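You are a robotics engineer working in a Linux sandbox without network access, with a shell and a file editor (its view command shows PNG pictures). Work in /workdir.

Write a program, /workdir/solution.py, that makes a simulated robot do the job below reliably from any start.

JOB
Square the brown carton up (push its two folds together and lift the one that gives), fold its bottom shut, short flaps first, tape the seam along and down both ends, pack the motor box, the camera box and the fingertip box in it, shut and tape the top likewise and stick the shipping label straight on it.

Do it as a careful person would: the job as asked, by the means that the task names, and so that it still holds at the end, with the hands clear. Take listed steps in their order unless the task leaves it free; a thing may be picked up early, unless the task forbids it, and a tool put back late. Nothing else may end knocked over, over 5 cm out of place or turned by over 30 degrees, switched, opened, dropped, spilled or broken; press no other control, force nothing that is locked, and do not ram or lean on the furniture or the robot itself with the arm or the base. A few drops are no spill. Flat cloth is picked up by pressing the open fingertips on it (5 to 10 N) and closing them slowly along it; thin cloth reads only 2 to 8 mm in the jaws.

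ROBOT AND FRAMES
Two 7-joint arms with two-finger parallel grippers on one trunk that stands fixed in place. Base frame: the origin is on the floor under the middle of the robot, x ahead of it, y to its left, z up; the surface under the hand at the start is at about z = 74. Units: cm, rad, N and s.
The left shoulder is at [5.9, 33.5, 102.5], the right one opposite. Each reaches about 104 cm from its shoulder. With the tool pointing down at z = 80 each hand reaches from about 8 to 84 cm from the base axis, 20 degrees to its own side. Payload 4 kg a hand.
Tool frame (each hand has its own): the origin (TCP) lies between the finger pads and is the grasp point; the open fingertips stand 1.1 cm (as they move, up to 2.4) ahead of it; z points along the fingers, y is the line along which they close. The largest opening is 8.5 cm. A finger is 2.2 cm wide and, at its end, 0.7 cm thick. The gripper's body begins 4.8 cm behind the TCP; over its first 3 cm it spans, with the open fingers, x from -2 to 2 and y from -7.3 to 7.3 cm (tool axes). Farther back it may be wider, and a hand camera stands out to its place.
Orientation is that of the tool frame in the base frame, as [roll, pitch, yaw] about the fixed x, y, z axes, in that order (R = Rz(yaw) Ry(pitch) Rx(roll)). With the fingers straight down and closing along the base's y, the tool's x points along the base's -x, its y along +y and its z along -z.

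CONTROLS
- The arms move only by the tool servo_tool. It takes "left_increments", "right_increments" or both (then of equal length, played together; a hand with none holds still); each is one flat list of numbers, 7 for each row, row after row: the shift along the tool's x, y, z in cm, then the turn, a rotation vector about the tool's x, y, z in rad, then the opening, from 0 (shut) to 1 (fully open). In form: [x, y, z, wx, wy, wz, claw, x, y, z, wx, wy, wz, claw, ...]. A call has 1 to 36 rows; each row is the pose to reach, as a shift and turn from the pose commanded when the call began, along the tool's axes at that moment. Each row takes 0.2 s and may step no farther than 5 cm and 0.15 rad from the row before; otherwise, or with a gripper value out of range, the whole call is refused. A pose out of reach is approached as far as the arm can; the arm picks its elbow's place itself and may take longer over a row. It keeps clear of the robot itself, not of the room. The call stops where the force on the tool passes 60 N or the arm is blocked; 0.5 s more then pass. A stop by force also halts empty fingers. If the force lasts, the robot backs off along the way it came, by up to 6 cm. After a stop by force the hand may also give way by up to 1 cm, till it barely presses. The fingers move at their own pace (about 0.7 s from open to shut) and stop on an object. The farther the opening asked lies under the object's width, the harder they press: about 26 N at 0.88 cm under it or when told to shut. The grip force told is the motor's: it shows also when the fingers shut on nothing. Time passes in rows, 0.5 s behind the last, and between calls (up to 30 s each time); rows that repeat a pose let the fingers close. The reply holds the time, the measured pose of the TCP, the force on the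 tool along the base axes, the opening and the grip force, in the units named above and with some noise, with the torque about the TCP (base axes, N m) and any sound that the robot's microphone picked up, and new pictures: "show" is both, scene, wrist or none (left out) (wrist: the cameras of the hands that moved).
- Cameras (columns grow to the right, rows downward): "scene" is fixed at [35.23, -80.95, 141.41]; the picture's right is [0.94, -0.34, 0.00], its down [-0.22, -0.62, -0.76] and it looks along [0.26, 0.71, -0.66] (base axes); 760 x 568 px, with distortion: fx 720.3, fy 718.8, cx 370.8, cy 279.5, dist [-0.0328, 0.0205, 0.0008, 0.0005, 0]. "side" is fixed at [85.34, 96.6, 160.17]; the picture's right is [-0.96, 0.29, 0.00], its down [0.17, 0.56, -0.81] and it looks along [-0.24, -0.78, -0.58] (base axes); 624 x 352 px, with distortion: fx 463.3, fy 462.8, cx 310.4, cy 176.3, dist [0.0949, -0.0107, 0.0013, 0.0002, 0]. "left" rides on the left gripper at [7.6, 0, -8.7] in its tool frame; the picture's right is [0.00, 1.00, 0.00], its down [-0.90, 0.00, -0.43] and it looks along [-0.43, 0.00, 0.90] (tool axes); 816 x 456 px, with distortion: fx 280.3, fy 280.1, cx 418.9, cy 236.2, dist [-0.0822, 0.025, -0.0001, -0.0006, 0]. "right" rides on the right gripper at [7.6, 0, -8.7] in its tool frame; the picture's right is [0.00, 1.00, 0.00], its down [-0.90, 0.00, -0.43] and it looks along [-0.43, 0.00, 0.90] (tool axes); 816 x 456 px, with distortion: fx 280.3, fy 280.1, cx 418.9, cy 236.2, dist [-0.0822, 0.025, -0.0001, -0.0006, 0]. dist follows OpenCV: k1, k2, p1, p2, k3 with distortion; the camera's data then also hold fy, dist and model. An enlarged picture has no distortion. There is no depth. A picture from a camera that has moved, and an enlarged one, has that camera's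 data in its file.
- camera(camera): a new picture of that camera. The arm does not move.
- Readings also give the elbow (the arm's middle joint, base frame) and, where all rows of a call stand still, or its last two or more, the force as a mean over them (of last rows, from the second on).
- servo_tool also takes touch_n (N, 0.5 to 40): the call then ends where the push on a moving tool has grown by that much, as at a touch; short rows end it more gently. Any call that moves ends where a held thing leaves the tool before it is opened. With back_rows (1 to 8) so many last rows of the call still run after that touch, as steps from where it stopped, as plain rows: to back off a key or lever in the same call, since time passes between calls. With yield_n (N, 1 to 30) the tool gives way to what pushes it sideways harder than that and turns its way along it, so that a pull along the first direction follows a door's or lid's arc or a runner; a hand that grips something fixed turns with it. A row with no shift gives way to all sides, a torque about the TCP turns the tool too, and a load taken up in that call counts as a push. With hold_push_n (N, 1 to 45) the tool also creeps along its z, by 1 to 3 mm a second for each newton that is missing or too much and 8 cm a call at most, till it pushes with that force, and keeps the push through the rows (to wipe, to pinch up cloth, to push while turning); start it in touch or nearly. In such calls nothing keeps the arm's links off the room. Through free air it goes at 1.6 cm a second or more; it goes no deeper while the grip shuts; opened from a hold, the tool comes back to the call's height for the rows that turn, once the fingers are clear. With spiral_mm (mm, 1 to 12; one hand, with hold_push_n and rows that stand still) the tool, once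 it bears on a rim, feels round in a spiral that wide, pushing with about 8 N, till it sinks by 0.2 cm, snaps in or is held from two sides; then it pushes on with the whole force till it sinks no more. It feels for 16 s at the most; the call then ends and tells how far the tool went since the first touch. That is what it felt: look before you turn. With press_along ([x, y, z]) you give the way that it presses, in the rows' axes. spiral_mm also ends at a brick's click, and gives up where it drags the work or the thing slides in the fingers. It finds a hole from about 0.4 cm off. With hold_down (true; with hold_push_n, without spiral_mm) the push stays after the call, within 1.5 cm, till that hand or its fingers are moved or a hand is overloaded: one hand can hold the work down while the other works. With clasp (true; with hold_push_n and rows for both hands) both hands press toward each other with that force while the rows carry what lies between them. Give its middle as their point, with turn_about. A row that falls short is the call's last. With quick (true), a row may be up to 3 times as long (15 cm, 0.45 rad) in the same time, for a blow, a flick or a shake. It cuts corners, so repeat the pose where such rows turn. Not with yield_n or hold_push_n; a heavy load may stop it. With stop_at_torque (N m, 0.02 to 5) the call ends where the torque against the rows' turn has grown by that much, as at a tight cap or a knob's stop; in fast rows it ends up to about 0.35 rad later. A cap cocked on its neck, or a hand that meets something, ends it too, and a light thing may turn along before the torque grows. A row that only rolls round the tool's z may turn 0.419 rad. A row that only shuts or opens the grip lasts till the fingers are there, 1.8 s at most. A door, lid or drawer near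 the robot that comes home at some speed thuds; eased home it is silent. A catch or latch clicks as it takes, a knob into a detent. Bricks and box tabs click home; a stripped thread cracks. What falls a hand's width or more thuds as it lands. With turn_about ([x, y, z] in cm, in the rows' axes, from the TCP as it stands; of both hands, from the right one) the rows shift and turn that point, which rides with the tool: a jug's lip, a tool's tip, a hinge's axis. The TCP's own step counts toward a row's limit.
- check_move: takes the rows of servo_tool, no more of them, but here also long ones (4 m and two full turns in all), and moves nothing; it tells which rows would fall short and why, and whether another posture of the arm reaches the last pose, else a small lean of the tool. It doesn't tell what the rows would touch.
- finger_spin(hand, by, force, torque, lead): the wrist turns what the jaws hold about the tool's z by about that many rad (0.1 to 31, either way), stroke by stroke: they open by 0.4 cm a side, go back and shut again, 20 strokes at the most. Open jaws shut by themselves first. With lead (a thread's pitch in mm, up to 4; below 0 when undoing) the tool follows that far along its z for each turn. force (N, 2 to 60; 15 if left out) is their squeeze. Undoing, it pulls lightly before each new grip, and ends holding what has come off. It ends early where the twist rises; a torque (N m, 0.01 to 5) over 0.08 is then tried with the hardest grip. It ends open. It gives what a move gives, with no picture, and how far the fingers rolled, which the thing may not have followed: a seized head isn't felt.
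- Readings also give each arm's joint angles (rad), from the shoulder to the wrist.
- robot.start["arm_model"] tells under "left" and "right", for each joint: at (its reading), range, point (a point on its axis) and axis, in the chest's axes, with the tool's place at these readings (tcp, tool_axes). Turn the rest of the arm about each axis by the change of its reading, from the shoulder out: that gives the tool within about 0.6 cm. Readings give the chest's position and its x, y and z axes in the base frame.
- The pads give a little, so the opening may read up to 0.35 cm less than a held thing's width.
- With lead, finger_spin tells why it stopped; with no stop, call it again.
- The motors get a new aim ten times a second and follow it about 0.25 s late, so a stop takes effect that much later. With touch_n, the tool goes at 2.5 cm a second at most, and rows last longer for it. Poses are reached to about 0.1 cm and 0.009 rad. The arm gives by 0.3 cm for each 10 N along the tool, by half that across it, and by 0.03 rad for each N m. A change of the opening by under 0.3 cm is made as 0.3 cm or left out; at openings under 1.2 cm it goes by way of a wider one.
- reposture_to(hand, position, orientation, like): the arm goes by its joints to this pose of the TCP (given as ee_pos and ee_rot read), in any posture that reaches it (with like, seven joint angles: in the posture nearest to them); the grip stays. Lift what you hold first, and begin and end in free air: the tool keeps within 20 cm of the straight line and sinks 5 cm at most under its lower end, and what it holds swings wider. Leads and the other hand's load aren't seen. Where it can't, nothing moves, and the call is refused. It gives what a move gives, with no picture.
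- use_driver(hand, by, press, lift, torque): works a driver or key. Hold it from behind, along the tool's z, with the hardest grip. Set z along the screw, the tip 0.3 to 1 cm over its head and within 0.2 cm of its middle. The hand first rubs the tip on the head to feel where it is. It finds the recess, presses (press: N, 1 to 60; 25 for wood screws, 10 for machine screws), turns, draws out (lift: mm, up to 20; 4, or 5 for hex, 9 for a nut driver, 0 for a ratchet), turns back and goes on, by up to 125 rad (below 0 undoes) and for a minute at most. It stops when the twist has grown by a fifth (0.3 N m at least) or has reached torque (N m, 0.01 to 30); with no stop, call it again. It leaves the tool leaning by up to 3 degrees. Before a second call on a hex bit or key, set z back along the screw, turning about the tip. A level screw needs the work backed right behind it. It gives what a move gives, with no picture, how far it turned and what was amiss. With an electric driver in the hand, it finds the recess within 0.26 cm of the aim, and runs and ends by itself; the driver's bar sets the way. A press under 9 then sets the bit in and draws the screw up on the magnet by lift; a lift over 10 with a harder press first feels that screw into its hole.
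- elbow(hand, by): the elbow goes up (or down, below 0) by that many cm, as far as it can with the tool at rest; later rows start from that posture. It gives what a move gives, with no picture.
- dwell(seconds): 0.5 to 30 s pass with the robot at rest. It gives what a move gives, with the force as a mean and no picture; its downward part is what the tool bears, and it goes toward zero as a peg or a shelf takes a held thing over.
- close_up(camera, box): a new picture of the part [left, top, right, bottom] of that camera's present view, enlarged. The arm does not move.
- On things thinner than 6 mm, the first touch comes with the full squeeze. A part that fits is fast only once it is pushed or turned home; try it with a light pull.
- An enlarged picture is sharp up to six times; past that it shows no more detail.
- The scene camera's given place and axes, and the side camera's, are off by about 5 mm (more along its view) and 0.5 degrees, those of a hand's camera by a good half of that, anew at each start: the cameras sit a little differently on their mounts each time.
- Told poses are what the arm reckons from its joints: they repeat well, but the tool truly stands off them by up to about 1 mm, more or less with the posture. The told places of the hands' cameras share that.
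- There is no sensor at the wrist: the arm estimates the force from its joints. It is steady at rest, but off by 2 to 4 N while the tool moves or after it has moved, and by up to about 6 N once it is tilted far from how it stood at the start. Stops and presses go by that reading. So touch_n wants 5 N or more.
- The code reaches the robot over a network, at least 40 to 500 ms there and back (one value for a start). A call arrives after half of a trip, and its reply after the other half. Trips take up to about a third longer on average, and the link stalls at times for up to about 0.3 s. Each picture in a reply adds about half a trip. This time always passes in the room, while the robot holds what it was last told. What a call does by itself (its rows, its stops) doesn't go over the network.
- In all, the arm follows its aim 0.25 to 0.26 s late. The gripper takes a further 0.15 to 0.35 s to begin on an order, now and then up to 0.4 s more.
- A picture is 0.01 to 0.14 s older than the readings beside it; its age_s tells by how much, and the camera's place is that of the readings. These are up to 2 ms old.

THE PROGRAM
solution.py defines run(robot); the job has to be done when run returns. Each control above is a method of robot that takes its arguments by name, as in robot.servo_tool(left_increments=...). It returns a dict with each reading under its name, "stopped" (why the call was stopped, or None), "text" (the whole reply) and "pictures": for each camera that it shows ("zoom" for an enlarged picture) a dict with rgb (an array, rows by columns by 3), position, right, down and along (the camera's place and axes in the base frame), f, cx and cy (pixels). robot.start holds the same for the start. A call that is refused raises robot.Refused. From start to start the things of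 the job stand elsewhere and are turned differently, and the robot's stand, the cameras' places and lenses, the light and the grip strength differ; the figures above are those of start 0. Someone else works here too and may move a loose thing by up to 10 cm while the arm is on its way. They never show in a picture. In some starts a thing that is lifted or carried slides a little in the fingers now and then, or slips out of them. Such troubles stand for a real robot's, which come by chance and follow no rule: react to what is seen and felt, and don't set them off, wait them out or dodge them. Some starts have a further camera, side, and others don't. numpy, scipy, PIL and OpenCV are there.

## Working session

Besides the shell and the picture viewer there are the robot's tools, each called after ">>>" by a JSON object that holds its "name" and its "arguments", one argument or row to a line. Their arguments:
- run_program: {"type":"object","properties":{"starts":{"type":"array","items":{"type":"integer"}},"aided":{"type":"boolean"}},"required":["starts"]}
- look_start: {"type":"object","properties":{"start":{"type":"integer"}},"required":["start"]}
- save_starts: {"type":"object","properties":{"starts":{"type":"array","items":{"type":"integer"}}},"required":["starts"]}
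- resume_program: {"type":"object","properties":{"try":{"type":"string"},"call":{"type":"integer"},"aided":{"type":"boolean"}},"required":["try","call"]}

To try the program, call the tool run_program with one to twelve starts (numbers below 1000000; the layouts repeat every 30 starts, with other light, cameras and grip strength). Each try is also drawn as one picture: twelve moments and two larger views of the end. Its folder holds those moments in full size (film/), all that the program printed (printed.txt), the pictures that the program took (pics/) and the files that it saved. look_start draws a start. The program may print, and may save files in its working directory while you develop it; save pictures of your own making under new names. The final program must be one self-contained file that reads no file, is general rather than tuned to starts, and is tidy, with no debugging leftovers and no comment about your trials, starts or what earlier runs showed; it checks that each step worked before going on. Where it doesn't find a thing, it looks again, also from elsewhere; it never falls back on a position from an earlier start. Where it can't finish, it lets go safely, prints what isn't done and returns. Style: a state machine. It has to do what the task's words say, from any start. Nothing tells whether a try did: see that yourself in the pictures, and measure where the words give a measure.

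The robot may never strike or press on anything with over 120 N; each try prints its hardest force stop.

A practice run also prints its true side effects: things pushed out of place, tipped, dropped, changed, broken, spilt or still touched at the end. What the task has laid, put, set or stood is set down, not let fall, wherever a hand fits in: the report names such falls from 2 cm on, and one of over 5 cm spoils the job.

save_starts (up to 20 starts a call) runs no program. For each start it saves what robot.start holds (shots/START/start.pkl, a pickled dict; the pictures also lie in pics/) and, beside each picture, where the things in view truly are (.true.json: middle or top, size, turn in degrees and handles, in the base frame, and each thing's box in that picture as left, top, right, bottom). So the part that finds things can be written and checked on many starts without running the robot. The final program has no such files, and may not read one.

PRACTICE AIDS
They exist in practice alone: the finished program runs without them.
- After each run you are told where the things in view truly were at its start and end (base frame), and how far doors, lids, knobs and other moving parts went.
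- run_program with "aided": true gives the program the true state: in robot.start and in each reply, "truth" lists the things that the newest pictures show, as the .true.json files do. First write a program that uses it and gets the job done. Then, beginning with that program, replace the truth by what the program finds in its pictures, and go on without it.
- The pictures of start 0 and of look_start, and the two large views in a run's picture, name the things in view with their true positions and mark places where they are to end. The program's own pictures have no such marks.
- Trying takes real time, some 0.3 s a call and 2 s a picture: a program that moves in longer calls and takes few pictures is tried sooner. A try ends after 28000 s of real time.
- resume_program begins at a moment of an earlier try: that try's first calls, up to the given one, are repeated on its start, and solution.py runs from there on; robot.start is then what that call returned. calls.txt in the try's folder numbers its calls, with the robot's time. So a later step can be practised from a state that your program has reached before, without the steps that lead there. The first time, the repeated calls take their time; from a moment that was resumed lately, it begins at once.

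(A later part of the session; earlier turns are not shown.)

```bash
cd /workdir && sed -n 380,760p parts/f_job.py
```

```text
    def fold_bottom(self):
        """Folds both long flaps at once over the short ones."""
        if self.visits["fold_bottom"] > 1 and self.flaps_folded():
            self.finished("fold the bottom shut")
            return "fetch_gun"
        self.make_room(self.bottom_plans)
        plans = self.bottom_plans(self.carton)
        self.start(plans)
        self.play(plans, 1, 2)
        self.play(plans, 2, 8, cm=1.3)
        self.rig.wait(2)
        self.carton = self.carton._replace(near=50, far=50)
        self.play(plans, 8, cm=2.5)
        return "fold_bottom"

    def top_plans(self, carton):
        """Plans for the left hand at the near flap, the right one on the short flaps, and the right one at the far flap."""
        hold, nears = short_flap_hold(carton), long_flap_options("left", carton, 4, 95)
        plans = self.rig.plan_both({"left": [(cost, path[:2] + path[1:8]) for cost, path in nears],
                                    "right": [(0, hold + [opened(hold[-1], 0.62)] * 5 + [opened(hold[0], 0.62)])]}, self.around())
        far = self.rig.plan("right", long_flap_options("right", carton, 5, 95, (1, -1)), self.around(), beside=plans["left"].balls[-1])
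        return {"near": plans["left"]._replace(path=nears[plans["left"].index][1]), "hold": plans["right"], "far": far}

    def fold_top(self):
        """The right hand holds the short flaps down while the left folds and pins the near flap; then it folds the far one."""
        if self.visits["fold_top"] > 1 and self.flaps_folded():
            self.finished("shut the top")
            return "fetch_gun"
        self.make_room(self.top_plans)
        rig, carton = self.rig, self.carton
        near, hold, far = self.top_plans(carton).values()
        self.start({"left": near, "right": hold})
        rig.play({"left": near.path[1:2], "right": hold.path[1:2]})
        rig.play({"right": hold.path[2:3]}, cm=1, rest=1)
        rig.grip("right", 0.62)
        rig.play({"left": near.path[2:8]}, cm=1.3, rest=1)
        self.carton = carton._replace(short=90, near=90)
        rig.release({"right": hold.path[-1:]}, cm=2)
        if not rig.travel("right", far, self.everything()):
            raise Trouble("the right hand finds no way behind the far flap")
        rig.play({"right": far.path[:2]})
        rig.play({"right": far.path[2:8]}, cm=1.3)
        rig.wait(2)
        self.carton = carton._replace(short=70, near=50, far=50)
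        rig.play({"left": near.path[8:], "right": far.path[8:]}, cm=2)
        return "fold_top"

    # Taping

    def gun_options(self, grip, opening):
        down = holding_gun(*frame_of(self.places["gun"], GUN_LEVEL), grip, opening)
        return [(0, [above(down, 16), above(down, 5), down])]

    def fetch_gun(self):
        rig = self.rig
        self.make_room(self.taping_plans)
        self.look_for("gun")
        plan = rig.plan("right", self.gun_options(GUN_GRIP, 0.7), self.everything("gun"))
        rig.begin({"right": plan}, self.everything())
        known = self.places["gun"]
        rig.play({"right": plan.path[1:2]})
        if not self.see("gun", [self.snap("right")]) or moved(known, self.places["gun"]):
            raise Trouble("the tape gun has been moved")
        path = self.gun_options(GUN_GRIP, 0.7)[0][1]
        rig.play({"right": path[1:]}, cm=1.5, rest=1)
        if not 1.3 < rig.grip("right", 0) < 2.6:
            rig.grip("right", 0.7)
            raise Trouble("the tape gun's handle is not in the jaws")
        self.held["right"], self.grip, rig.load["right"] = "gun", GUN_GRIP, gun_load(GUN_GRIP)
        rig.move({"right": [opened(above(path[-1], 22), 0)]}, cm=3)
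        return "tape"

    def measure_grip(self):
        """Measures how the gun sits in the jaws; False if it is gone."""
        rig = self.rig
        view, pose = self.snap("right", load_hidden=False), rig.pose("right")
        if rig.width("right") < 1:
            del self.held["right"]
            rig.load["right"] = NO_LOAD
            return False

        def shape_of(grip):
            p, R = hand_on_gun(grip)
            return placed(GUN_SHAPE, pose.p - pose.R @ R.T @ p, pose.R @ R.T)

        self.grip = Match([view], shape_of).fit(self.grip, {"along": 0.8, "high": 0.3, "lean": 4}, 4, hold=200)
        rig.load["right"] = gun_load(self.grip)
        return True

    def tape(self):
        """Lays one strip up the right end, along the seam and down the left end, while the left hand holds the carton."""
        rig = self.rig
        if not self.measure_grip():
            return "fetch_gun"
        carton = self.carton
        gun, seam, side = self.taping_plans(carton, self.grip).values()
        rig.begin({"left": seam, "right": gun}, self.everything())
        self.confirm("left")
        if not self.measure_grip():
            return "fetch_gun"
        first, second, cut = (taping(carton, way, self.grip) for way in (TAPE_START, TAPE_END, TAPE_CUT))
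        rig.play({"left": seam.path[1:2]}, cm=2)
        rig.play({"left": seam.path[2:]}, cm=0.6, rest=1)
        self.carton = carton._replace(short=90, near=90, far=90)
        rig.play({"right": first[:2]}, cm=3)
        rig.play({"right": first[2:]}, cm=1)
        rig.release({"left": [above(seam.path[-1], 7)]}, cm=2)
        rig.grip("left", 0)
        if not rig.travel("left", side, self.everything()):
            raise Trouble("the left hand finds no way to the far flap")
        rig.play({"left": side.path[:2]}, cm=2)
        rig.play({"left": side.path[2:]}, cm=0.4, rest=1)
        rig.play({"right": second[:1]}, cm=1.5)
        rig.play({"right": second[1:]}, cm=0.7, rest=1)
        rig.play({"right": cut[:2]}, rad=0.04)
        rig.play({"right": cut[2:3]}, cm=1)
        rig.play({"right": cut[3:]}, cm=3)
        rig.release({"left": side.path[:1]}, cm=2)
        return "return_gun"

    def taping_plans(self, carton, grip=GUN_GRIP):
        """Plans for the gun, and for the left hand's holds during the first and the second half of its way."""
        rig, blocks, halfway = self.rig, self.around("gun"), 3 * (len(TAPE_START) - 1)
        guns = rig.rate("right", [(0, taping(carton, TAPE_START + TAPE_END + TAPE_CUT, grip))], blocks, gun_load(grip))
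        ways = []
        for gun in guns[:6:2]:
            seam = rig.rate("left", seam_hold_options(carton), blocks, beside=np.vstack(gun.balls[halfway::-6]))
            side = seam and rig.rate("left", side_hold_options(carton), blocks, beside=np.vstack(gun.balls[halfway::3]))
            if side:
                ways.append((gun.cost + seam[0].cost + side[0].cost, {"gun": gun, "seam": seam[0], "side": side[0]}))
                if ways[-1][0] < 6:
                    break
        if not ways:
            raise Trouble("the arms have no way to tape the carton")
        return min(ways, key=lambda way: way[0])[1]

    def return_gun(self):
        rig = self.rig
        if self.held.get("right") == "gun" and self.measure_grip():
            down = self.gun_options(self.grip, 0)[0][1][-1]
            plan = rig.plan("right", [(0, [above(down, 18), down])], self.everything())
            rig.begin({"right": plan}, self.everything())
            if self.measure_grip():
                down = self.gun_options(self.grip, 0)[0][1][-1]
                rig.play({"right": [above(down, 2)]}, cm=3)
                rig.move({"right": [above(down, -0.05)]}, cm=0.5, rest=1)
                rig.grip("right", 0.7)
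                del self.held["right"]
                rig.load["right"] = NO_LOAD
                rig.release({"right": [above(rig.aim["right"], 16)]})
        return "check_tape"

    def check_tape(self):
        """The flaps must stay shut, and the tape must show along the seam and down both ends."""
        views = self.watch(near=12, far=12)
        if min(self.carton.near, self.carton.far) < 76 or not tape_shows(views, self.carton._replace(near=90, far=90)):
            return "fetch_gun"
        if self.carton.sealed:
            self.carton = self.carton._replace(near=90, far=90)
            self.finished("tape the top")
            return "take_label"
        self.carton = self.carton._replace(sealed=True, short=0, near=0, far=0)
        self.finished("tape the bottom")
        self.look_round()
        return "turn"

    # Packing

    def pick_options(self, name, holds):
        """Options for holds (lean, offset) on a box from either end; the index of an option is twice that of its hold."""
        place, options = self.places[name], []
        for (lean, offset), turn in product(holds, (0, 180)):
            down = holding_box(name, place._replace(yaw=place.yaw + turn), lean, offset, 1.8)
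            options.append((abs(offset) / 1.5 + abs(lean) / 30, [above(down, 14), above(down, 7), down]))
        return options

    def pick_plans(self, hand, name, holds):
        """The best plan to pick a box up for each hold that can be had."""
        plans = self.rig.rate(hand, self.pick_options(name, holds), self.everything(name), tried=2 * len(holds))
        return {holds[plan.index // 2]: plan for plan in reversed(plans)}

    def slot_plans(self, hand, name, holds, carton):
        """The best plan to set a box into its slot, and its place there, for each hold that allows it."""
        (u, choices), options, ends = SLOTS[name], [], []
        for (lean, offset), v, turn in product(holds, choices, (0, 180)):
            place = Place(*carton.at(u, v)[:2], carton.yaw + turn)
            down = holding_box(name, place, lean, offset, 0.9, CARTON_FLOOR)
            options.append((0, [above(down, 21.5), above(down, 10), above(down, 1.2), down]))
            ends.append(((lean, offset), place))
        inside = [above_floor for other, place in self.packed.items() for above_floor in blocks_of(other, place)]
        walls = [solid for k, solid in enumerate(carton.blocks()) if not 4 <= k < 8]
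        plans = self.rig.rate(hand, options, self.around(name) + walls + inside, tried=len(options))
        return {ends[plan.index][0]: (plan, ends[plan.index][1]) for plan in reversed(plans)}

    def packing_plans(self, carton):
        """Plans for the left hand, which is nearest to the boxes, at the slots that are hardest to reach."""
        plans = {}
        for name in ("motor box", "camera box"):
            ways = [plan for plan, _ in self.slot_plans("left", name, [(0, 0), (13, 0)], carton).values()]
            plans[name] = min(ways, key=lambda plan: plan.cost, default=Plan(6, None, None, None, None))
        return plans

    def pack(self):
        """Packs the next box; one that no hand can take straight to its slot is first set down in a better place."""
        name = next((name for name in BOXES if name not in self.packed), None)
        if name is None:
            return "fold_short"
        if self.packed or self.visits["pack"] > 1:
            self.watch()
        self.look_for(name)
        holds, ways = list(product((0, 7, 13), (0, 1.2, -1.2))), []
        for hand in HANDS:
            picks, slots = self.pick_plans(hand, name, holds), self.slot_plans(hand, name, holds, self.carton)
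            ways += [(picks[hold].cost + slots[hold][0].cost, hand, hold, picks[hold]) for hold in holds if hold in picks and hold in slots]
        cost, hand, hold, plan = min(ways, key=lambda way: way[0], default=(99, None, None, None))
        if cost > 11 + 4 * self.visits[name]:
            self.visits[name] += 1
            return self.hand_over(name)
        self.pick(hand, name, hold, plan)
        return "stow"

    def pick(self, hand, name, hold, plan):
        rig, known = self.rig, self.places[name]
        rig.begin({hand: plan}, self.everything())
        rig.play({hand: plan.path[1:2]})
        if not self.see(name, [self.snap(hand)]) or moved(known, self.places[name], 180):
            raise Trouble(f"the {name} has been moved")
        down = min((path[-1] for _, path in self.pick_options(name, [hold])), key=lambda pose: np.linalg.norm(pose.R - plan.path[-1].R))
        rig.play({hand: [above(down, 4)]})
        rig.play({hand: [down]}, cm=1, touch_n=14)
        if abs(rig.grip(hand, 0) - BOXES[name][1]) > 0.6:
            rig.grip(hand, down.opening)
            raise Trouble(f"the {name} is not in the jaws")
        self.held[hand], self.grip, rig.load[hand] = name, hold, box_load(name, *hold)
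        rig.move({hand: [opened(above(down, 14), 0)]}, cm=3)

    def still_holds(self, hand):
        """Whether the box is still in the jaws; if not, it is looked for on the bench again."""
        if self.rig.width(hand) < BOXES[self.held[hand]][1] - 1:
            del self.held[hand]
            self.rig.load[hand] = NO_LOAD
        return hand in self.held

    def set_down(self, hand, plan):
        """Lowers the held box along a plan till it touches, lets go and leaves the same way."""
        rig, path = self.rig, plan.path
        rig.move({hand: [opened(pose, 0) for pose in path[:-1]]}, cm=2.5)
        if not self.still_holds(hand):
            raise Trouble("a box has slipped from the jaws")
        rig.move({hand: [opened(above(path[-1], -0.4), 0)]}, cm=0.4, touch_n=7)
        if rig.pose(hand).p[2] > path[-1].p[2] + 2:
            raise Trouble("a box has met something on its way down")
        rig.grip(hand, path[-1].opening)
        del self.held[hand]
        rig.load[hand] = NO_LOAD
        rig.release({hand: path[-2::-1]}, cm=3)

    def stow(self):
        """Sets the held box into its slot and looks that it lies there."""
        hand, name = next(iter(self.held.items()), (None, None))
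        if not name or not self.still_holds(hand):
            return "pack"
        plan, place = self.slot_plans(hand, name, [self.grip], self.carton).get(self.grip, (None, None))
        if plan is None:
            raise Trouble(f"the {name} cannot be brought to its slot")
        self.rig.begin({hand: plan}, self.everything(), settle=False)
        self.confirm(OTHER[hand], hand)
        self.set_down(hand, plan)
        self.places[name] = place
        if self.lies_inside(name, [self.snap(hand)]) or self.lies_inside(name, self.look({hand: sights(self.carton.centre, 180, 78, 42)})):
            self.finished(f"pack the {name}")
        return "pack"

    def lies_inside(self, name, views):
        place = spot(name, views, raised=CARTON_FLOOR)
        if place and np.all(np.abs((frame_of(place, 0)[0] - self.carton.centre) @ yawed(self.carton.yaw))[:2] < [HALF_V - 1, HALF_U - 1]):
            self.packed[name] = place
            del self.places[name]
        return name in self.packed

    def hand_over(self, name):
        """Moves a box to a free spot near the carton, where either hand can take it."""
        rig, (length, _, _) = self.rig, BOXES[name]
        holds = list(product((0, 18, -18, 35, -35), np.array([0, 0.5, -0.5, 1, -1]) * (length / 2 - 1.5)))
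        ways = [(plan.cost, hand, hold, plan) for hand in HANDS for hold, plan in self.pick_plans(hand, name, holds).items()]
        if not ways:
            raise Trouble(f"no hand can take the {name}")
        _, hand, hold, plan = min(ways, key=lambda way: way[0])
        blocks, spots = self.everything(name), []
        for x, y, yaw in product(np.arange(self.bench.front + 6, 64, 3), np.arange(-6, 24, 3), range(0, 360, 45)):
            place = Place(x, y, yaw)
            spots.append((place, holding_box(name, place, 7, 0, 1.8)))
        gaps = gap_to_blocks(hand_balls(*(np.array(field) for field in zip(*(pose for _, pose in spots)))), blocks)
        gaps = np.minimum(gaps, gap_to_blocks(np.array([[[*place[:2], TABLE + 2, length / 2 + 1]] for place, _ in spots]), blocks))
        reach = np.array([max(np.linalg.norm(pose.p - arm.shoulder) for arm in rig.arms.values()) for _, pose in spots])
        costs = crowding(gaps, 4) + np.maximum(reach - 60, 0) / 3
        order = np.argsort(costs)[:40]
        downs = [holding_box(name, spots[k][0], *hold, 1.4) for k in order]
        put = rig.plan(hand, [(costs[k], [above(down, 14), above(down, 1.2), down]) for k, down in zip(order, downs)], blocks)
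        self.pick(hand, name, hold, plan)
        rig.begin({hand: put}, blocks, settle=False)
        self.places[name] = spots[order[put.index]][0]
        self.set_down(hand, put)
        return "pack"

    # Labelling

    def label_place(self):
        """The middle of the label's place, on the far flap, and the way that the label points from the left hand."""
        return self.carton.at(v=3.6, up=SHUT_TOP + 0.05), -self.carton.u

    def take_label(self):
        """Pinches the label's overhanging end and peels it off the feeder."""
        rig, known = self.rig, self.look_for("label")
        holds = list(product((0, 15, -15, 30, -30), (1, -1)))
        takes = rig.rate("left", [(abs(turn) / 20, label_taking(known, turn, camera)) for turn, camera in holds], self.everything("label", "feeder"))
        lays = rig.rate("left", [(0, label_laying(*self.label_place(), *hold)) for hold in holds], self.around())
        costs = {plan.index: plan.cost for plan in reversed(lays)}
        plan = min((plan for plan in takes if plan.index in costs), key=lambda plan: plan.cost + costs[plan.index], default=None)
        if plan is None:
            raise Trouble("the left hand has no way to the label")
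        rig.begin({"left": plan}, self.everything())
        if not self.see("label", [self.snap("left")]) or moved(known, self.places["label"]):
            raise Trouble("the label has been moved")
        path = label_taking(known, *holds[plan.index])
        rig.play({"left": path[1:2]}, cm=3)
        rig.play({"left": path[2:3]}, cm=1)
        rig.grip("left", 0)
        rig.play({"left": path[3:4]}, cm=0.4, rad=0.04)
        rig.play({"left": path[4:5]}, cm=0.5)
        rig.play({"left": path[5:]}, cm=1.2, rest=2)
        if rig.width("left") < 0.02:
            raise Trouble("the label is not in the jaws")
        del self.places["label"]
        self.held["left"], self.grip = "label", holds[plan.index]
        tips = path[-1].p + path[-1].R[:, 2] * finger_reach(0)
        rig.load["left"] = np.array([[*((tips + yawed(known.yaw) @ [5, aside, -4] - path[-1].p) @ path[-1].R), 4] for aside in (-2.5, 2.5)])
        return "lay_label"

    def lay_label(self):
        """Lays the label down from its far end, which the right hand presses while the left one lets go."""
        rig, (middle, way) = self.rig, self.label_place()
        lay = rig.plan("left", [(0, label_laying(middle, way, *self.grip))], self.around())
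        press = rig.plan("right", press_options([middle + way * 3.7], way), self.around(), beside=np.vstack(lay.balls[::3]))
        rig.begin({"left": lay, "right": press}, self.everything())
        self.confirm("right")
        rig.play({"left": lay.path[1:2]}, cm=2, rest=2)
        rig.play({"left": lay.path[2:5]}, cm=0.6, rest=1)
        rig.play({"right": press.path[1:2]})
        rig.play({"right": press.path[2:3]}, cm=0.4, rest=2)
        rig.grip("left", 0.25)
        del self.held["left"]
        rig.load["left"] = NO_LOAD
        rig.release({"left": lay.path[5:6]}, cm=0.5)
        rig.play({"left": lay.path[6:]})
        rig.release({"right": press.path[3:]}, cm=2)
        return "press_label"

    def press_label(self):
        """Presses the label down all along, and looks that it lies straight on the shut carton."""
        rig, (middle, way) = self.rig, self.label_place()
        plan = rig.plan("right", press_options([middle + way * along for along in (3.7, 0, -3.7)], way), self.around())
        rig.begin({"right": plan}, self.everything())
        rig.play({"right": plan.path[1:2]})
        rig.play({"right": plan.path[2:-1]}, cm=0.6)
        rig.play({"right": plan.path[-1:]})
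        views = self.look({hand: sights(middle, SIDE[hand] * 120, 65, 34) for hand in HANDS})
        label = label_on(views, self.carton)
        if label is None or abs(wrap(label.yaw - self.carton.yaw - 90, 180)) > 8:
            print("The label does not lie straight on the carton.")
        else:
            self.finished("stick the label on")
        return None


def run(robot):
    Job(robot).run()
```

```bash
cd /workdir && cat mk.sh dev/mk2.sh dev/harness.py; nproc; free -g
```

```text
#!/bin/bash
# ./mk.sh [statefile|-] [stop_at]   builds solution.py with the dev harness
cd /workdir; cat parts/[a-z]_*.py dev/harness.py > solution.py
if [ -n "$1" ] && [ "$1" != - ]; then python3 -c "import sys;print('RESUME =',repr(open(sys.argv[1]).read()))" $1 >> solution.py; fi
if [ -n "$2" ]; then echo "STOP_AT = '$2'" >> solution.py; fi
python3 -m py_compile solution.py && echo built
#!/bin/bash
# dev/mk2.sh seeds... : runs the mock on two cores; env STOP WHY WLIM LIM
cd /workdir; export OMP_NUM_THREADS=1; A=(); B=(); i=0
for s in "$@"; do if (( i++ % 2 )); then B+=($s); else A+=($s); fi; done
python3 dev/mock.py "${A[@]}" > tmp/mA.txt 2>&1 & python3 dev/mock.py "${B[@]}" > tmp/mB.txt 2>&1; wait
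cat tmp/mA.txt tmp/mB.txt | sed 's/Not done: [a-z ,]*\.//; s/The carton is packed.*/OK/' | tr '\n' '~' | sed 's/~ *~/~/g; s/~   \([^wp]\)/ \1/g; s/~   p\([^a]\)/ p\1/g; s/~   pac/ pac/g' | tr '~' '\n'


# ---- dev harness
import sys, traceback, time
RESUME = None
_LOG = []
def print(*a):
    _LOG.append(' '.join(str(x) for x in a))
    with open('log.txt', 'a') as f: f.write(_LOG[-1] + '\n')
def _r(x, n=1): return np.round(np.array(x, float), n).tolist()
class Spy:
    def __init__(s, robot, n=0):
        s.r, s.start, s.Refused, s.n, s.truth, s.pics, s.clock = robot, dict(robot.start), robot.Refused, n, {}, 0, 0
    def __getattr__(s, name):
        def call(**k):
            who = [f.name + ':%d' % (f.lineno - getattr(Job, f.name).__code__.co_firstlineno) for f in traceback.extract_stack() if f.name in _STATES]
            try: r = getattr(s.r, name)(**k)
            except s.Refused as e:
                print('   REFUSED', name, str(e)[:200]); raise
            s.n += 1; s.clock = r.get('clock', s.clock)
            for t in r.get('truth') or []: s.truth[t['name']] = t
            if name == 'camera':
                s.pics += 1; print('  #%d pic%d %s' % (s.n, s.pics, k['camera']))
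            else:
                hs = [h for h in HANDS if h + '_increments' in k or k.get('hand') == h]
                heard = [l for l in r['text'].split('\n') if l.startswith('heard')]
                print('  #%d %.0fs %s %s' % (s.n, r['clock'], who[-1] if who else '', 'S' if name == 'servo_tool' else name[:4]),
                      *['%s%s F%s w%.2f' % (h[0], _r(r[h + '_ee_pos']), _r(r[h + '_force'], 0), r[h + '_gripper_width']) for h in hs],
                      *heard, ('STOP ' + r['stopped'][:150]) if r['stopped'] else '')
            return r
        return call
_STATES = {'survey', 'place_flat', 'open_up', 'square', 'turn', 'fold_short', 'fold_bottom', 'fold_top', 'fetch_gun', 'tape', 'return_gun', 'check_tape',
           'pack', 'stow', 'take_label', 'lay_label', 'press_label', 'carry', 'pick', 'set_down', 'hand_over', 'back_off', 'let_go', 'watch', 'look_for', 'look_round'}
_STATES = {n for n in _STATES if hasattr(Job, n)}
_MAIN = _STATES - {'carry', 'pick', 'set_down', 'hand_over', 'back_off', 'let_go', 'watch', 'look_for', 'look_round'}
def _short(t): return '%s(%s)' % (type(t).__name__, ' '.join('%.1f' % v for v in t)) if t is not None else None
def _truth_carton(spy):
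    T = spy.truth; out = []
    for n, t in T.items():
        if n.startswith('brown carton ') and 'now' in t: out.append(''.join(w[0] for w in n.split()[2:]) + ':%.0f' % t['now'])
    c = [np.array(T[n]['centre']) for n in ('brown carton', 'brown carton back wall') if n in T]
    return (_r(np.mean(c, 0)) if len(c) == 2 else '?'), _r(T['brown carton']['yaw'] + 90) if 'brown carton' in T else '', ' '.join(sorted(out))
def _hook(job, spy):
    np.set_printoptions(precision=6, threshold=10 ** 6, linewidth=10 ** 6)
    def wrap_state(name):
        f = getattr(job, name)
        def g(*a, **k):
            if sys._getframe(1).f_code.co_name == 'run':
                st = {k_: v for k_, v in job.__dict__.items() if k_ != 'rig' and not callable(v)}
                st['visits'] = Counter(st['visits']); st['visits'][name] -= 1
                rig = dict(aim=job.rig.aim, load=job.rig.load, reading={k_: v for k_, v in job.rig.reading.items() if k_ not in ('pictures', 'truth', 'text', 'arm_model')})
                open('state_%03d_%s.txt' % (spy.n, name), 'w').write(repr(dict(job=st, rig=rig, n=spy.n, state=name, start={k_: spy.start[k_] for k_ in ('arm_model', 'chest position', 'chest axes')})))
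                print('== %s  call %d  t %.0f  cpu %.0f' % (name, spy.n, spy.clock, time.process_time()))
            return f(*a, **k)
        setattr(job, name, g)
    for name in _MAIN: wrap_state(name)
    def after(name, say):
        f = getattr(job, name, None)
        def g(*a, **k):
            spy.truth = {} if name == 'watch' else spy.truth
            try: r = f(*a, **k)
            except Trouble:
                print('  >', name, 'TROUBLE', say(None, *a)); raise
            print('  >', name, say(r, *a)); return r
        if f: setattr(job, name, g)
    names = {'gun': 'red tape gun', 'label': 'shipping label'}
    def seen(r, n, *a):
        t = spy.truth.get(names.get(n, n))
        return '%s %s %s true %s' % (n, r, _short(job.places.get(n) or job.packed.get(n)), t and (_r(t['centre']), t['yaw']))
    after('watch', lambda r, *a: '%s true %s' % (_short(job.carton), _truth_carton(spy)))
    after('see', seen); after('lies_inside', seen)
    after('station', lambda r, *a: _short(r)); after('measure_grip', lambda r, *a: '%s %s' % (r, _short(job.grip)))
    after('confirm', lambda r, *a: '')
    fit, agree = Match.fit, Match.agreement
    def agreement(m, state):
        a = agree(m, state); print('  > agreement %.2f %s' % (a, _short(state))); return a
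    Match.agreement = agreement
    travel = job.rig.travel
    def tr(hand, plan, blocks):
        if len(plan.path) > 1: print('  > plan %s #%d cost %.1f' % (hand, plan.index, plan.cost))
        return travel(hand, plan, blocks)
    job.rig.travel = tr
    for fn in _WATCHED:
        def wrapf(f, fn=fn):
            def g(*a, **k):
                r = f(*a, **k); print('  >', fn, _r(r, 2) if isinstance(r, np.ndarray) else r.front if isinstance(r, Bench) else _short(r) if isinstance(r, tuple) else r); return r
            return g
        if fn in globals(): globals()[fn] = wrapf(globals()[fn])
    snap = job.snap
    def sn(*a, **k):
        v = snap(*a, **k); np.save('balls_%03d.npy' % spy.pics, v.robot_balls); return v
    job.snap = sn
_WATCHED = ('tape_contrasts', 'label_on', 'find_bench', 'find_flat_carton', 'tape_shows')
def run(robot):
    spy = Spy(robot); state = 'survey'
    if RESUME:
        S = eval(RESUME, {**globals(), 'array': np.array, 'float64': np.float64, 'nan': np.nan}); spy.n = S['n']; state = S['state']
        spy.start = {**S['rig']['reading'], **S['start']}
    job = Job(spy)
    if RESUME:
        job.__dict__.update(S['job']); job.rig.aim, job.rig.load = S['rig']['aim'], S['rig']['load']; job.troubles = Counter()
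    _hook(job, spy)
    if STOP_AT:
        def stop(): raise SystemExit
        setattr(job, STOP_AT, stop)
    try: job.run(state)
    except SystemExit: print('stopped for dev')
    except Exception: print(traceback.format_exc())
    sys.stdout.write('\n'.join([l[:110] for l in _LOG if not l.startswith((' ', '=='))][-5:])[-420:] + '\n')
STOP_AT = None
2
               total        used        free      shared  buff/cache   available
Mem:               3           0           3           0           0           3
Swap:              0           0           0
```

```bash
cd /workdir && ./mk.sh
```

```text
built
```

>>> {"name": "run_program", "arguments": {
  "starts": [17,0,5],
  "aided": true
}}

```text
start 17: the program ran to its end; ended at 264 s after 98 calls; force stops 0; side effects: none; picture: runs/040_start17/film.png
truly, at the start (base frame, cm): brown carton middle [47.5, -15.9, 74.2], turned -90.0 degrees; motor box middle [34.8, 15.4, 76.0], turned -173.0 degrees; brown carton inside top [43.0, -15.9, 83.4], turned -90.0 degrees; camera box middle [37.1, 24.5, 75.7], turned 124.0 degrees; fingertip box middle [47.4, 11.3, 75.5], turned -44.0 degrees; shipping label middle [59.0, 8.0, 81.5], turned -90.0 degrees; label feeder middle [61.6, 8.0, 77.7], turned -90.0 degrees; masking tape middle [58.5, 27.0, 75.2], turned -90.0 degrees; brown carton back wall middle [47.5, -34.1, 75.2], turned to 178.0 degrees (shut 90.0, open 0.0); brown carton right wall middle [47.5, -36.0, 74.5], turned to 2.0 degrees (shut 90.0, open 0.0); brown carton back bottom flap middle [37.8, -34.1, 75.2], turned to 0.0 degrees (shut 90.0, open 0.0); brown carton back top flap middle [57.2, -34.1, 75.2], turned to 0.0 degrees (shut 90.0, open 0.0); brown carton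 left wall middle [47.5, -14.0, 74.9], turned to 2.0 degrees (shut 90.0, open 0.0); brown carton right bottom flap middle [38.2, -36.0, 74.5], turned to -0.0 degrees (shut 90.0, open 0.0); brown carton right top flap middle [56.8, -36.0, 74.5], turned to -0.0 degrees (shut 90.0, open 0.0); brown carton left bottom flap middle [38.2, -14.0, 74.9], turned to 0.0 degrees (shut 90.0, open 0.0)
truly, at the end (base frame, cm): brown carton middle [48.9, -17.3, 74.2], turned -92.0 degrees; motor box middle [34.8, 15.4, 76.0], turned -173.0 degrees; brown carton inside top [44.5, -17.2, 83.4], turned -92.0 degrees; camera box middle [37.1, 24.5, 75.7], turned 124.0 degrees; fingertip box middle [47.4, 11.3, 75.5], turned -44.0 degrees; shipping label middle [59.0, 8.0, 81.5], turned -90.0 degrees; brown carton back bottom flap middle [38.7, -35.2, 75.2], turned to 0.0 degrees (shut 90.0, open 0.0); brown carton right bottom flap middle [39.0, -37.1, 74.5], turned to 0.0 degrees (shut 90.0, open 0.0); brown carton back wall middle [48.3, -35.5, 75.2], turned to 178.0 degrees (shut 90.0, open 0.0); brown carton right wall middle [48.3, -37.4, 74.5], turned to 2.0 degrees (shut 90.0, open 0.0); red tape gun middle [50.9, -59.6, 76.9], turned 10.0 degrees; brown carton right top flap middle [57.6, -37.7, 74.5], turned to -0.0 degrees (shut 90.0, open 0.0); brown carton back top flap middle [58.0, -35.8, 75.2], turned to 0.0 degrees (shut 90.0, open 0.0); masking tape middle [58.5, 27.0, 75.2], turned -90.0 degrees
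truly, parts that move: brown carton back wall turns from 90 (shut) to 0 (open) degrees: 178 at the start, 81 to 178 on the way, 178 at the end; brown carton right wall turns from 90 (shut) to 0 (open) degrees: 2 at the start, 2 to 99 on the way, 2 at the end; brown carton back bottom flap turns from 90 (shut) to 0 (open) degrees: 0 at the start, 0 to 0 on the way, 0 at the end; brown carton back top flap turns from 90 (shut) to 0 (open) degrees: 0 at the start, 0 to 0 on the way, 0 at the end; brown carton left wall turns from 90 (shut) to 0 (open) degrees: 2 at the start, 2 to 99 on the way, 2 at the end; brown carton right bottom flap turns from 90 (shut) to 0 (open) degrees: -0 at the start, -0 to -0 on the way, 0 at the end; brown carton right top flap turns from 90 (shut) to 0 (open) degrees: -0 at the start, -0 to -0 on the way, -0 at the end; brown carton left bottom flap turns from 90 (shut) to 0 (open) degrees: 0 at the start, 0 to 0 on the way, 0 at the end
turn: the carton has been moved
turn: the carton is not seen as it should be
turn: the carton is not seen as it should be
turn: the carton is not seen as it should be
Not done: fold the bottom shut, tape the bottom, pack the motor box, pack the camera box, pack the fingertip b

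start 0: the program ran to its end; ended at 247 s after 83 calls; force stops 0; side effects: none; picture: runs/040_start0/film.png
truly, at the start (base frame, cm): brown carton middle [61.8, -15.9, 74.2], turned -95.0 degrees; motor box middle [43.8, 5.2, 76.0], turned -66.0 degrees; brown carton inside top [57.3, -15.5, 83.4], turned -95.0 degrees; camera box middle [43.2, 29.3, 75.7], turned -32.0 degrees; fingertip box middle [45.1, 17.0, 75.5], turned 45.0 degrees; shipping label middle [65.6, 15.8, 81.5], turned -83.0 degrees; brown carton left bottom flap middle [52.7, -13.2, 74.9], turned to 0.0 degrees (shut 90.0, open 0.0); brown carton front bottom flap middle [52.1, -15.0, 74.2], turned to 0.0 degrees (shut 90.0, open 0.0); brown carton back bottom flap middle [50.6, -33.2, 75.2], turned to 0.0 degrees (shut 90.0, open 0.0); brown carton right bottom flap middle [50.8, -35.1, 74.5], turned to -0.0 degrees (shut 90.0, open 0.0); brown carton left wall middle [62.0, -14.0, 74.9], turned to 2.0 degrees (shut 90.0, open 0.0); brown carton back wall middle [60.2, -34.0, 75.2], turned to 178.0 degrees (shut 90.0, open 0.0); brown carton right wall middle [60.0, -35.9, 74.5], turned to 2.0 degrees (shut 90.0, open 0.0); label feeder middle [68.2, 16.1, 77.7], turned -83.0 degrees; brown carton left top flap middle [71.2, -14.8, 74.9], turned to 0.0 degrees (shut 90.0, open 0.0); brown carton front top flap middle [71.4, -16.7, 74.2], turned to 0.0 degrees (shut 90.0, open 0.0)
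truly, at the end (base frame, cm): brown carton middle [63.6, -6.9, 74.2], turned -96.0 degrees; motor box middle [43.8, 5.2, 76.0], turned -66.0 degrees; brown carton inside top [59.1, -6.4, 83.4], turned -96.0 degrees; camera box middle [43.2, 29.3, 75.7], turned -32.0 degrees; fingertip box middle [45.1, 17.0, 75.5], turned 45.0 degrees; shipping label middle [65.6, 15.8, 81.5], turned -83.0 degrees; brown carton back bottom flap middle [52.3, -21.7, 83.4], turned to 0.0 degrees (shut 90.0, open 0.0); red tape gun middle [56.0, -54.8, 76.9], turned 9.0 degrees; brown carton right bottom flap middle [52.4, -24.9, 78.6], turned to -0.0 degrees (shut 90.0, open 0.0); brown carton back wall middle [61.9, -22.7, 83.4], turned to 151.0 degrees (shut 90.0, open 0.0); brown carton right wall middle [61.6, -25.9, 78.6], turned to 29.0 degrees (shut 90.0, open 0.0)
truly, parts that move: brown carton left bottom flap turns from 90 (shut) to 0 (open) degrees: 0 at the start, 0 to 0 on the way, 0 at the end; brown carton front bottom flap turns from 90 (shut) to 0 (open) degrees: 0 at the start, -0.1 to 0.1 on the way, 0 at the end; brown carton back bottom flap turns from 90 (shut) to 0 (open) degrees: 0 at the start, 0 to 0 on the way, 0 at the end; brown carton right bottom flap turns from 90 (shut) to 0 (open) degrees: -0 at the start, -0 to -0 on the way, -0 at the end; brown carton left wall turns from 90 (shut) to 0 (open) degrees: 2 at the start, 2 to 98.9 on the way, 29 at the end; brown carton back wall turns from 90 (shut) to 0 (open) degrees: 178 at the start, 81.1 to 178 on the way, 151 at the end; brown carton right wall turns from 90 (shut) to 0 (open) degrees: 2 at the start, 2 to 98.9 on the way, 29 at the end; brown carton left top flap turns from 90 (shut) to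 0 (open) degrees: 0 at the start, 0 to 0 on the way, 0 at the end
square: the carton is not seen as it should be
square: the carton is not seen as it should be
square: the carton is not seen as it should be
square: the carton is not seen as it should be
Not done: square the carton, fold the bottom shut, tape the bottom, pack the motor box, pack the camera box, p

start 5: the program ran to its end; ended at 545 s after 211 calls; force stops 0; side effects: none; picture: runs/040_start5/film.png
truly, at the start (base frame, cm): brown carton middle [41.4, -24.5, 74.2], turned -79.0 degrees; motor box middle [36.3, 6.5, 76.0], turned 38.0 degrees; brown carton inside top [37.0, -25.4, 83.4], turned -79.0 degrees; camera box middle [44.8, 17.2, 75.7], turned 98.0 degrees; fingertip box middle [38.1, -4.6, 75.5], turned -24.0 degrees; shipping label middle [49.1, 0.4, 81.5], turned -85.0 degrees; label feeder middle [51.7, 0.6, 77.7], turned -85.0 degrees; brown carton back wall middle [45.0, -42.3, 75.2], turned to 178.0 degrees (shut 90.0, open 0.0); brown carton left wall middle [41.0, -22.6, 74.9], turned to 2.0 degrees (shut 90.0, open 0.0); brown carton back top flap middle [54.5, -40.4, 75.2], turned to 0.0 degrees (shut 90.0, open 0.0); brown carton right wall middle [45.4, -44.2, 74.5], turned to 2.0 degrees (shut 90.0, open 0.0); brown carton back bottom flap middle [35.5, -44.2, 75.2], turned to 0.0 degrees (shut 90.0, open 0.0); brown carton left top flap middle [50.1, -20.8, 74.9], turned to 0.0 degrees (shut 90.0, open 0.0); brown carton front top flap middle [50.9, -22.6, 74.2], turned to 0.0 degrees (shut 90.0, open 0.0); brown carton left bottom flap middle [31.9, -24.4, 74.9], turned to 0.0 degrees (shut 90.0, open 0.0); brown carton front bottom flap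 middle [31.9, -26.4, 74.2], turned to 0.0 degrees (shut 90.0, open 0.0)
truly, at the end (base frame, cm): brown carton middle [42.9, -28.4, 88.2], turned -72.0 degrees; motor box middle [36.3, 6.5, 76.0], turned 38.0 degrees; brown carton inside top [51.8, -25.6, 92.7], turned -72.0 degrees; camera box middle [44.8, 17.2, 75.7], turned 98.0 degrees; fingertip box middle [38.1, -4.6, 75.5], turned -24.0 degrees; shipping label middle [49.1, 0.4, 81.5], turned -85.0 degrees; brown carton right bottom flap middle [53.9, -32.0, 92.6], turned to 93.7 degrees (shut 90.0, open 0.0); brown carton front bottom flap middle [47.3, -27.0, 93.3], turned to 90.3 degrees (shut 90.0, open 0.0); brown carton right wall middle [55.2, -36.5, 88.2], turned to 88.8 degrees (shut 90.0, open 0.0); brown carton back bottom flap middle [56.3, -24.6, 93.3], turned to 90.3 degrees (shut 90.0, open 0.0); brown carton left bottom flap middle [49.8, -19.6, 92.7], turned to 92.4 degrees (shut 90.0, open 0.0); brown carton right top flap middle [55.2, -36.5, 79.0], turned to 0.0 degrees (shut 90.0, open 0.0); brown carton front top flap middle [43.0, -28.4, 78.6], turned to 0.4 degrees (shut 90.0, open 0.0); brown carton back wall middle [60.7, -23.2, 88.2], turned to 91.2 degrees (shut 90.0, open 0.0); brown carton left wall middle [48.4, -15.1, 88.2], turned to 88.8 degrees (shut 90.0, open 0.0); red tape gun middle [50.8, -64.6, 76.9], turned 9.0 degrees
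truly, parts that move: brown carton back wall turns from 90 (shut) to 0 (open) degrees: 178 at the start, 45 to 178 on the way, 91.2 at the end; brown carton left wall turns from 90 (shut) to 0 (open) degrees: 2 at the start, 2 to 135 on the way, 88.8 at the end; brown carton back top flap turns from 90 (shut) to 0 (open) degrees: 0 at the start, -1.1 to 1.3 on the way, -0.9 at the end; brown carton right wall turns from 90 (shut) to 0 (open) degrees: 2 at the start, 2 to 135 on the way, 88.8 at the end; brown carton back bottom flap turns from 90 (shut) to 0 (open) degrees: 0 at the start, 0 to 90.4 on the way, 90.3 at the end; brown carton left top flap turns from 90 (shut) to 0 (open) degrees: 0 at the start, 0 to 0 on the way, 0 at the end; brown carton front top flap turns from 90 (shut) to 0 (open) degrees: 0 at the start, 0 to 1.4 on the way, 0.4 at the end; brown carton left bottom flap turns from 90 (shut) to 0 (open) degrees: 0 at the start, 0 to 158.5 on the way, 92.4 at the end
turn: there is no place to work on the carton
turn: there is no place to work on the carton
turn: there is no place to work on the carton
turn: there is no place to work on the carton
Not done: pack the motor box, pack the camera box, pack the fingertip box, shut the top, tape the top, stick t
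```

```bash
cd /workdir; cut -c1-210 runs/040_start17/log.txt | sed -n 20,140p
```

```text
  > agreement 0.99 Place(59.1 8.2 0.0)
  > see label True Place(59.1 8.2 0.0) true ([59.0, 8.0, 81.5], -90.0)
  > agreement 0.80 Place(34.8 15.6 6.6)
  > see motor box True Place(34.8 15.6 6.6) true ([34.8, 15.4, 76.0], -173.0)
  > agreement 0.90 Place(37.1 24.7 123.2)
  > see camera box True Place(37.1 24.7 123.2) true ([37.1, 24.5, 75.7], 124.0)
  > agreement 0.87 Place(47.5 11.4 135.5)
  > see fingertip box True Place(47.5 11.4 135.5) true ([47.4, 11.3, 75.5], -44.0)
  > agreement 1.00 Carton(47.5 -24.8 0.0 0.0 3.0 0.0 0.0 0.0 0.0)
  > find_flat_carton Carton(47.5 -24.8 0.0 0.0 3.0 0.0 0.0 0.0 0.0)
== place_flat  call 15  t 23  cpu 5
== open_up  call 15  t 23  cpu 8
  > plan left #2 cost 0.3
  #16 41s open_up:11 repo l[47.5, -1.9, 90.4] F[0.0, 1.0, -0.0] w8.52 
  > plan right #0 cost 0.8
  #17 52s open_up:11 repo r[47.5, -47.3, 90.9] F[-0.0, -1.0, -0.0] w8.52 
  #18 53s open_up:11 S l[47.5, -1.9, 90.5] F[0.0, -0.0, -1.0] w0.00 r[47.6, -47.3, 90.7] F[0.0, -0.0, 1.0] w0.00 
  #19 pic9 left
  #20 pic10 right
  > confirm 
  #21 56s open_up:12 S l[47.4, -1.8, 78.3] F[-1.0, -1.0, 1.0] w0.00 r[47.5, -47.2, 78.6] F[-0.0, -1.0, 3.0] w0.00 
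  #22 61s open_up:13 S l[47.7, -3.4, 76.5] F[-1.0, 19.0, 3.0] w0.00 r[47.4, -45.0, 81.0] F[-1.0, -20.0, 3.0] w0.00 
  #23 67s open_up:14 S l[47.5, -8.7, 76.5] F[-0.0, 1.0, 0.0] w0.00 r[47.6, -31.9, 94.4] F[-0.0, -1.0, 0.0] w0.00 
  #24 72s open_up:15 S l[47.6, -7.9, 76.7] F[-0.0, -2.0, -0.0] w0.00 r[47.5, -51.3, 83.7] F[-1.0, 1.0, 2.0] w0.00 
  #25 74s open_up:17 S l[47.5, -7.8, 90.6] F[0.0, -1.0, 0.0] w0.00 r[47.6, -51.3, 97.7] F[-0.0, -1.0, 1.0] w0.00 
== square  call 25  t 74  cpu 13
  #26 77s watch:3 repo l[41.2, -6.6, 100.2] F[2.0, -2.0, -1.0] w0.00 
  #27 80s watch:3 repo r[43.6, -44.5, 107.2] F[-0.0, 2.0, 1.0] w0.00 
  #28 pic11 left
  #29 pic12 right
  > agreement 1.00 Carton(47.4 -29.6 0.0 0.0 31.4 0.0 0.0 0.0 0.0)
  > watch Carton(47.4 -29.6 0.0 0.0 31.4 0.0 0.0 0.0 0.0) true ([47.5, -29.6, 79.1], 0.0, 'bbf:0 btf:0 bw:149 fbf:0 lbf:0 ltf:0 lw:31 rbf:-0 rtf:-0 rw:31')
  > plan left #0 cost 1.4
  #30 87s square:9 repo l[25.1, 0.2, 85.4] F[-2.0, -1.0, 1.0] w0.00 
  #31 92s square:9 repo l[25.8, -20.9, 89.9] F[1.0, 1.0, 1.0] w0.00 
  > plan right #0 cost 0.1
  #32 95s square:9 repo r[47.4, -50.8, 95.5] F[-1.0, -0.0, 1.0] w0.00 
  #33 96s square:9 S l[25.9, -20.8, 89.9] F[0.0, 1.0, 2.0] w0.00 r[47.4, -50.8, 95.6] F[-0.0, -0.0, 1.0] w0.00 
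  #34 pic13 left
  #35 pic14 right
  > confirm 
  #36 98s square:10 S l[30.2, -22.4, 78.7] F[0.0, 1.0, 3.0] w0.00 r[47.4, -50.7, 85.5] F[-0.0, -0.0, 1.0] w0.00 
  #37 101s square:11 S l[32.4, -23.3, 76.5] F[-4.0, 3.0, 11.0] w0.00 r[47.4, -50.8, 85.6] F[0.0, -1.0, 2.0] w0.00 
  #38 108s square:12 S l[32.4, -23.3, 76.5] F[-3.0, 2.0, 10.0] w0.00 r[47.5, -20.4, 89.1] F[-0.0, -2.0, 1.0] w0.00 
  #39 114s square:13 dwel 
  #40 117s square:14 S l[32.4, -23.3, 76.5] F[-3.0, 2.0, 11.0] w0.00 r[47.5, -36.6, 94.1] F[-1.0, -1.0, 0.0] w0.00 
  #41 120s square:16 S l[25.9, -20.8, 89.9] F[2.0, 1.0, 1.0] w0.00 r[47.4, -36.6, 104.0] F[0.0, -1.0, 0.0] w0.00 
== square  call 41  t 120  cpu 15
  #42 123s watch:3 repo l[27.0, -34.7, 98.8] F[1.0, 1.0, -0.0] w0.00 
  #43 125s watch:3 repo l[26.7, -34.9, 98.8] F[2.0, -1.0, 1.0] w0.00 
  #44 129s watch:3 repo l[43.4, -7.0, 112.1] F[0.0, -2.0, 1.0] w0.00 
  #45 132s watch:3 repo r[43.4, -36.4, 112.1] F[1.0, -0.0, 1.0] w0.00 
  #46 pic15 left
  #47 pic16 right
  > agreement 0.99 Carton(47.9 -27.3 0.2 0.0 211.5 0.0 0.0 0.0 0.0)
  > watch Carton(47.9 -27.3 0.2 0.0 211.5 0.0 0.0 0.0 0.0) true ([48.0, -27.9, 79.0], 0.0, 'bbf:0 btf:0 bw:150 fbf:0 lbf:0 ltf:0 lw:30 rbf:-0 rtf:-0 rw:30')
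== turn  call 47  t 132  cpu 16
  > station Carton(48.0 -18.0 16.0 90.0 211.5 0.0 0.0 0.0 0.0)
  > plan left #13 cost 0.5
  #48 144s carry:2 repo l[47.5, -10.4, 92.3] F[2.0, -1.0, 2.0] w0.00 
  > plan right #0 cost 3.4
  #49 150s carry:2 repo r[47.0, -43.9, 92.4] F[0.0, 2.0, 3.0] w0.00 
  #50 152s carry:2 S l[47.5, -10.5, 92.4] F[1.0, -0.0, 0.0] w4.24 r[47.0, -43.9, 92.3] F[-1.0, 1.0, 3.0] w4.28 
  #51 pic17 left
  #52 pic18 right
  > confirm TROUBLE 
turn: the carton has been moved
  #53 156s back_off:8 S l[46.8, -8.9, 109.4] F[2.0, -0.0, 0.0] w4.24 
  #54 158s back_off:8 S r[45.3, -45.0, 108.9] F[1.0, 3.0, 3.0] w4.28 
== turn  call 54  t 158  cpu 21
  #55 162s watch:3 repo l[41.3, -5.3, 100.6] F[2.0, -2.0, 2.0] w4.24 
  #56 164s watch:3 repo r[37.7, -46.2, 104.1] F[0.0, 2.0, 1.0] w4.28 
  #57 pic19 left
  #58 pic20 right
  > agreement 1.00 Carton(48.0 -28.4 0.0 0.0 211.5 0.0 0.0 0.0 0.0)
  > watch Carton(48.0 -28.4 0.0 0.0 211.5 0.0 0.0 0.0 0.0) true ([48.0, -27.9, 79.0], 0.0, 'bbf:0 btf:0 bw:150 fbf:0 lbf:0 ltf:0 lw:30 rbf:-0 rtf:-0 rw:30')
  > station Carton(48.0 -18.0 16.0 90.0 211.5 0.0 0.0 0.0 0.0)
  > plan left #13 cost 0.2
  #59 176s carry:2 repo l[47.6, -11.6, 92.3] F[1.0, 0.0, 2.0] w4.24 
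  > plan right #0 cost 3.3
  #60 180s carry:2 repo r[46.9, -45.1, 92.3] F[1.0, 2.0, 3.0] w4.28 
  #61 180s carry:2 S l[47.6, -11.6, 92.3] F[1.0, 0.0, 2.0] w4.24 r[46.9, -45.0, 92.3] F[1.0, 2.0, 3.0] w4.28 
  #62 pic21 left
  #63 pic22 right
  > confirm 
  #64 183s carry:3 S l[47.8, -12.0, 79.3] F[1.0, 0.0, 2.0] w4.24 r[46.9, -44.5, 79.3] F[0.0, 2.0, 3.0] w4.28 
  #65 185s carry:4 S l[47.7, -15.4, 79.3] F[1.0, 1.0, 2.0] w4.24 r[46.9, -41.3, 79.3] F[1.0, 3.0, 3.0] w4.28 
  #66 192s carry:6 S l[44.8, -5.3, 89.3] F[1.0, -2.0, 1.0] w4.24 r[52.0, -30.3, 90.0] F[0.0, 1.0, 0.0] w4.28 
  #67 193s carry:7 S l[44.8, -5.3, 88.4] F[1.0, -2.0, 2.0] w4.24 r[51.9, -30.2, 89.1] F[-0.0, 1.0, 2.0] w4.28 
  #68 195s carry:8 S l[43.9, -2.1, 88.6] F[3.0, -2.0, -0.0] w4.24 r[52.8, -33.4, 89.3] F[-1.0, 2.0, 0.0] w4.28 
  #69 196s carry:9 S l[43.7, -1.7, 101.7] F[1.0, -1.0, -1.0] w4.24 r[53.0, -33.9, 102.3] F[0.0, 2.0, 0.0] w4.28 
== turn  call 69  t 196  cpu 27
  #70 201s watch:3 repo l[42.7, 1.7, 113.4] F[0.0, -1.0, -0.0] w4.24 
  #71 203s watch:3 repo r[48.2, -33.1, 116.9] F[0.0, 1.0, 0.0] w4.28 
  #72 pic23 left
  #73 pic24 right
  > agreement 0.83 Carton(48.6 -24.6 -2.0 0.0 211.5 0.0 0.0 0.0 0.0)
  #74 209s watch:3 repo l[35.2, -4.5, 121.8] F[1.0, 0.0, 2.0] w4.24 
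  #75 214s watch:3 repo r[34.5, -30.8, 121.7] F[1.0, 1.0, 2.0] w4.28 
  #76 pic25 left
  #77 pic26 right
  > agreement 0.86 Carton(48.0 -26.2 -4.0 0.0 211.5 0.0 0.0 0.0 0.0)
  > watch TROUBLE Carton(48.0 -18.0 16.0 90.0 211.5 0.0 0.0 0.0 0.0) true ([48.6, -26.4, 74.7], -2.0, 'bbf:0 btf:0 bw:178 fbf:0 ftf:0 lbf:0 ltf:0 lw:2 rbf:0 rtf:-0 rw:2')
turn: the carton is not seen as it should be
== turn  call 77  t 214  cpu 27
  #78 219s watch:3 repo l[42.7, 1.7, 113.4] F[0.0, -2.0, 1.0] w4.24 
  #79 222s watch:3 repo r[42.7, -37.7, 113.3] F[1.0, 1.0, 2.0] w4.28 
  #80 pic27 left
  #81 pic28 right
  > agreement 0.84 Carton(47.3 -26.6 -7.0 0.0 211.5 0.0 0.0 0.0 0.0)
  #82 227s watch:3 repo l[35.2, -4.5, 121.7] F[2.0, 0.0, -1.0] w4.24 
  #83 231s watch:3 repo r[37.0, -37.9, 119.0] F[1.0, 1.0, 1.0] w4.28 
  #84 pic29 left
  #85 pic30 right
  > agreement 0.86 Carton(48.0 -24.6 -3.0 0.0 211.5 0.0 0.0 0.0 0.0)
  > watch TROUBLE Carton(48.0 -18.0 16.0 90.0 211.5 0.0 0.0 0.0 0.0) true ([48.6, -26.4, 74.7], -2.0, 'bbf:0 btf:0 bw:178 fbf:0 lbf:0 lw:2 rbf:0 rtf:-0 rw:2')
turn: the carton is not seen as it should be
== turn  call 85  t 231  cpu 28
  #86 236s watch:3 repo l[42.7, 1.8, 113.4] F[1.0, -3.0, 1.0] w4.24 
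  #87 239s watch:3 repo r[42.7, -37.7, 113.4] F[1.0, 1.0, 3.0] w4.28 
  #88 pic31 left
```

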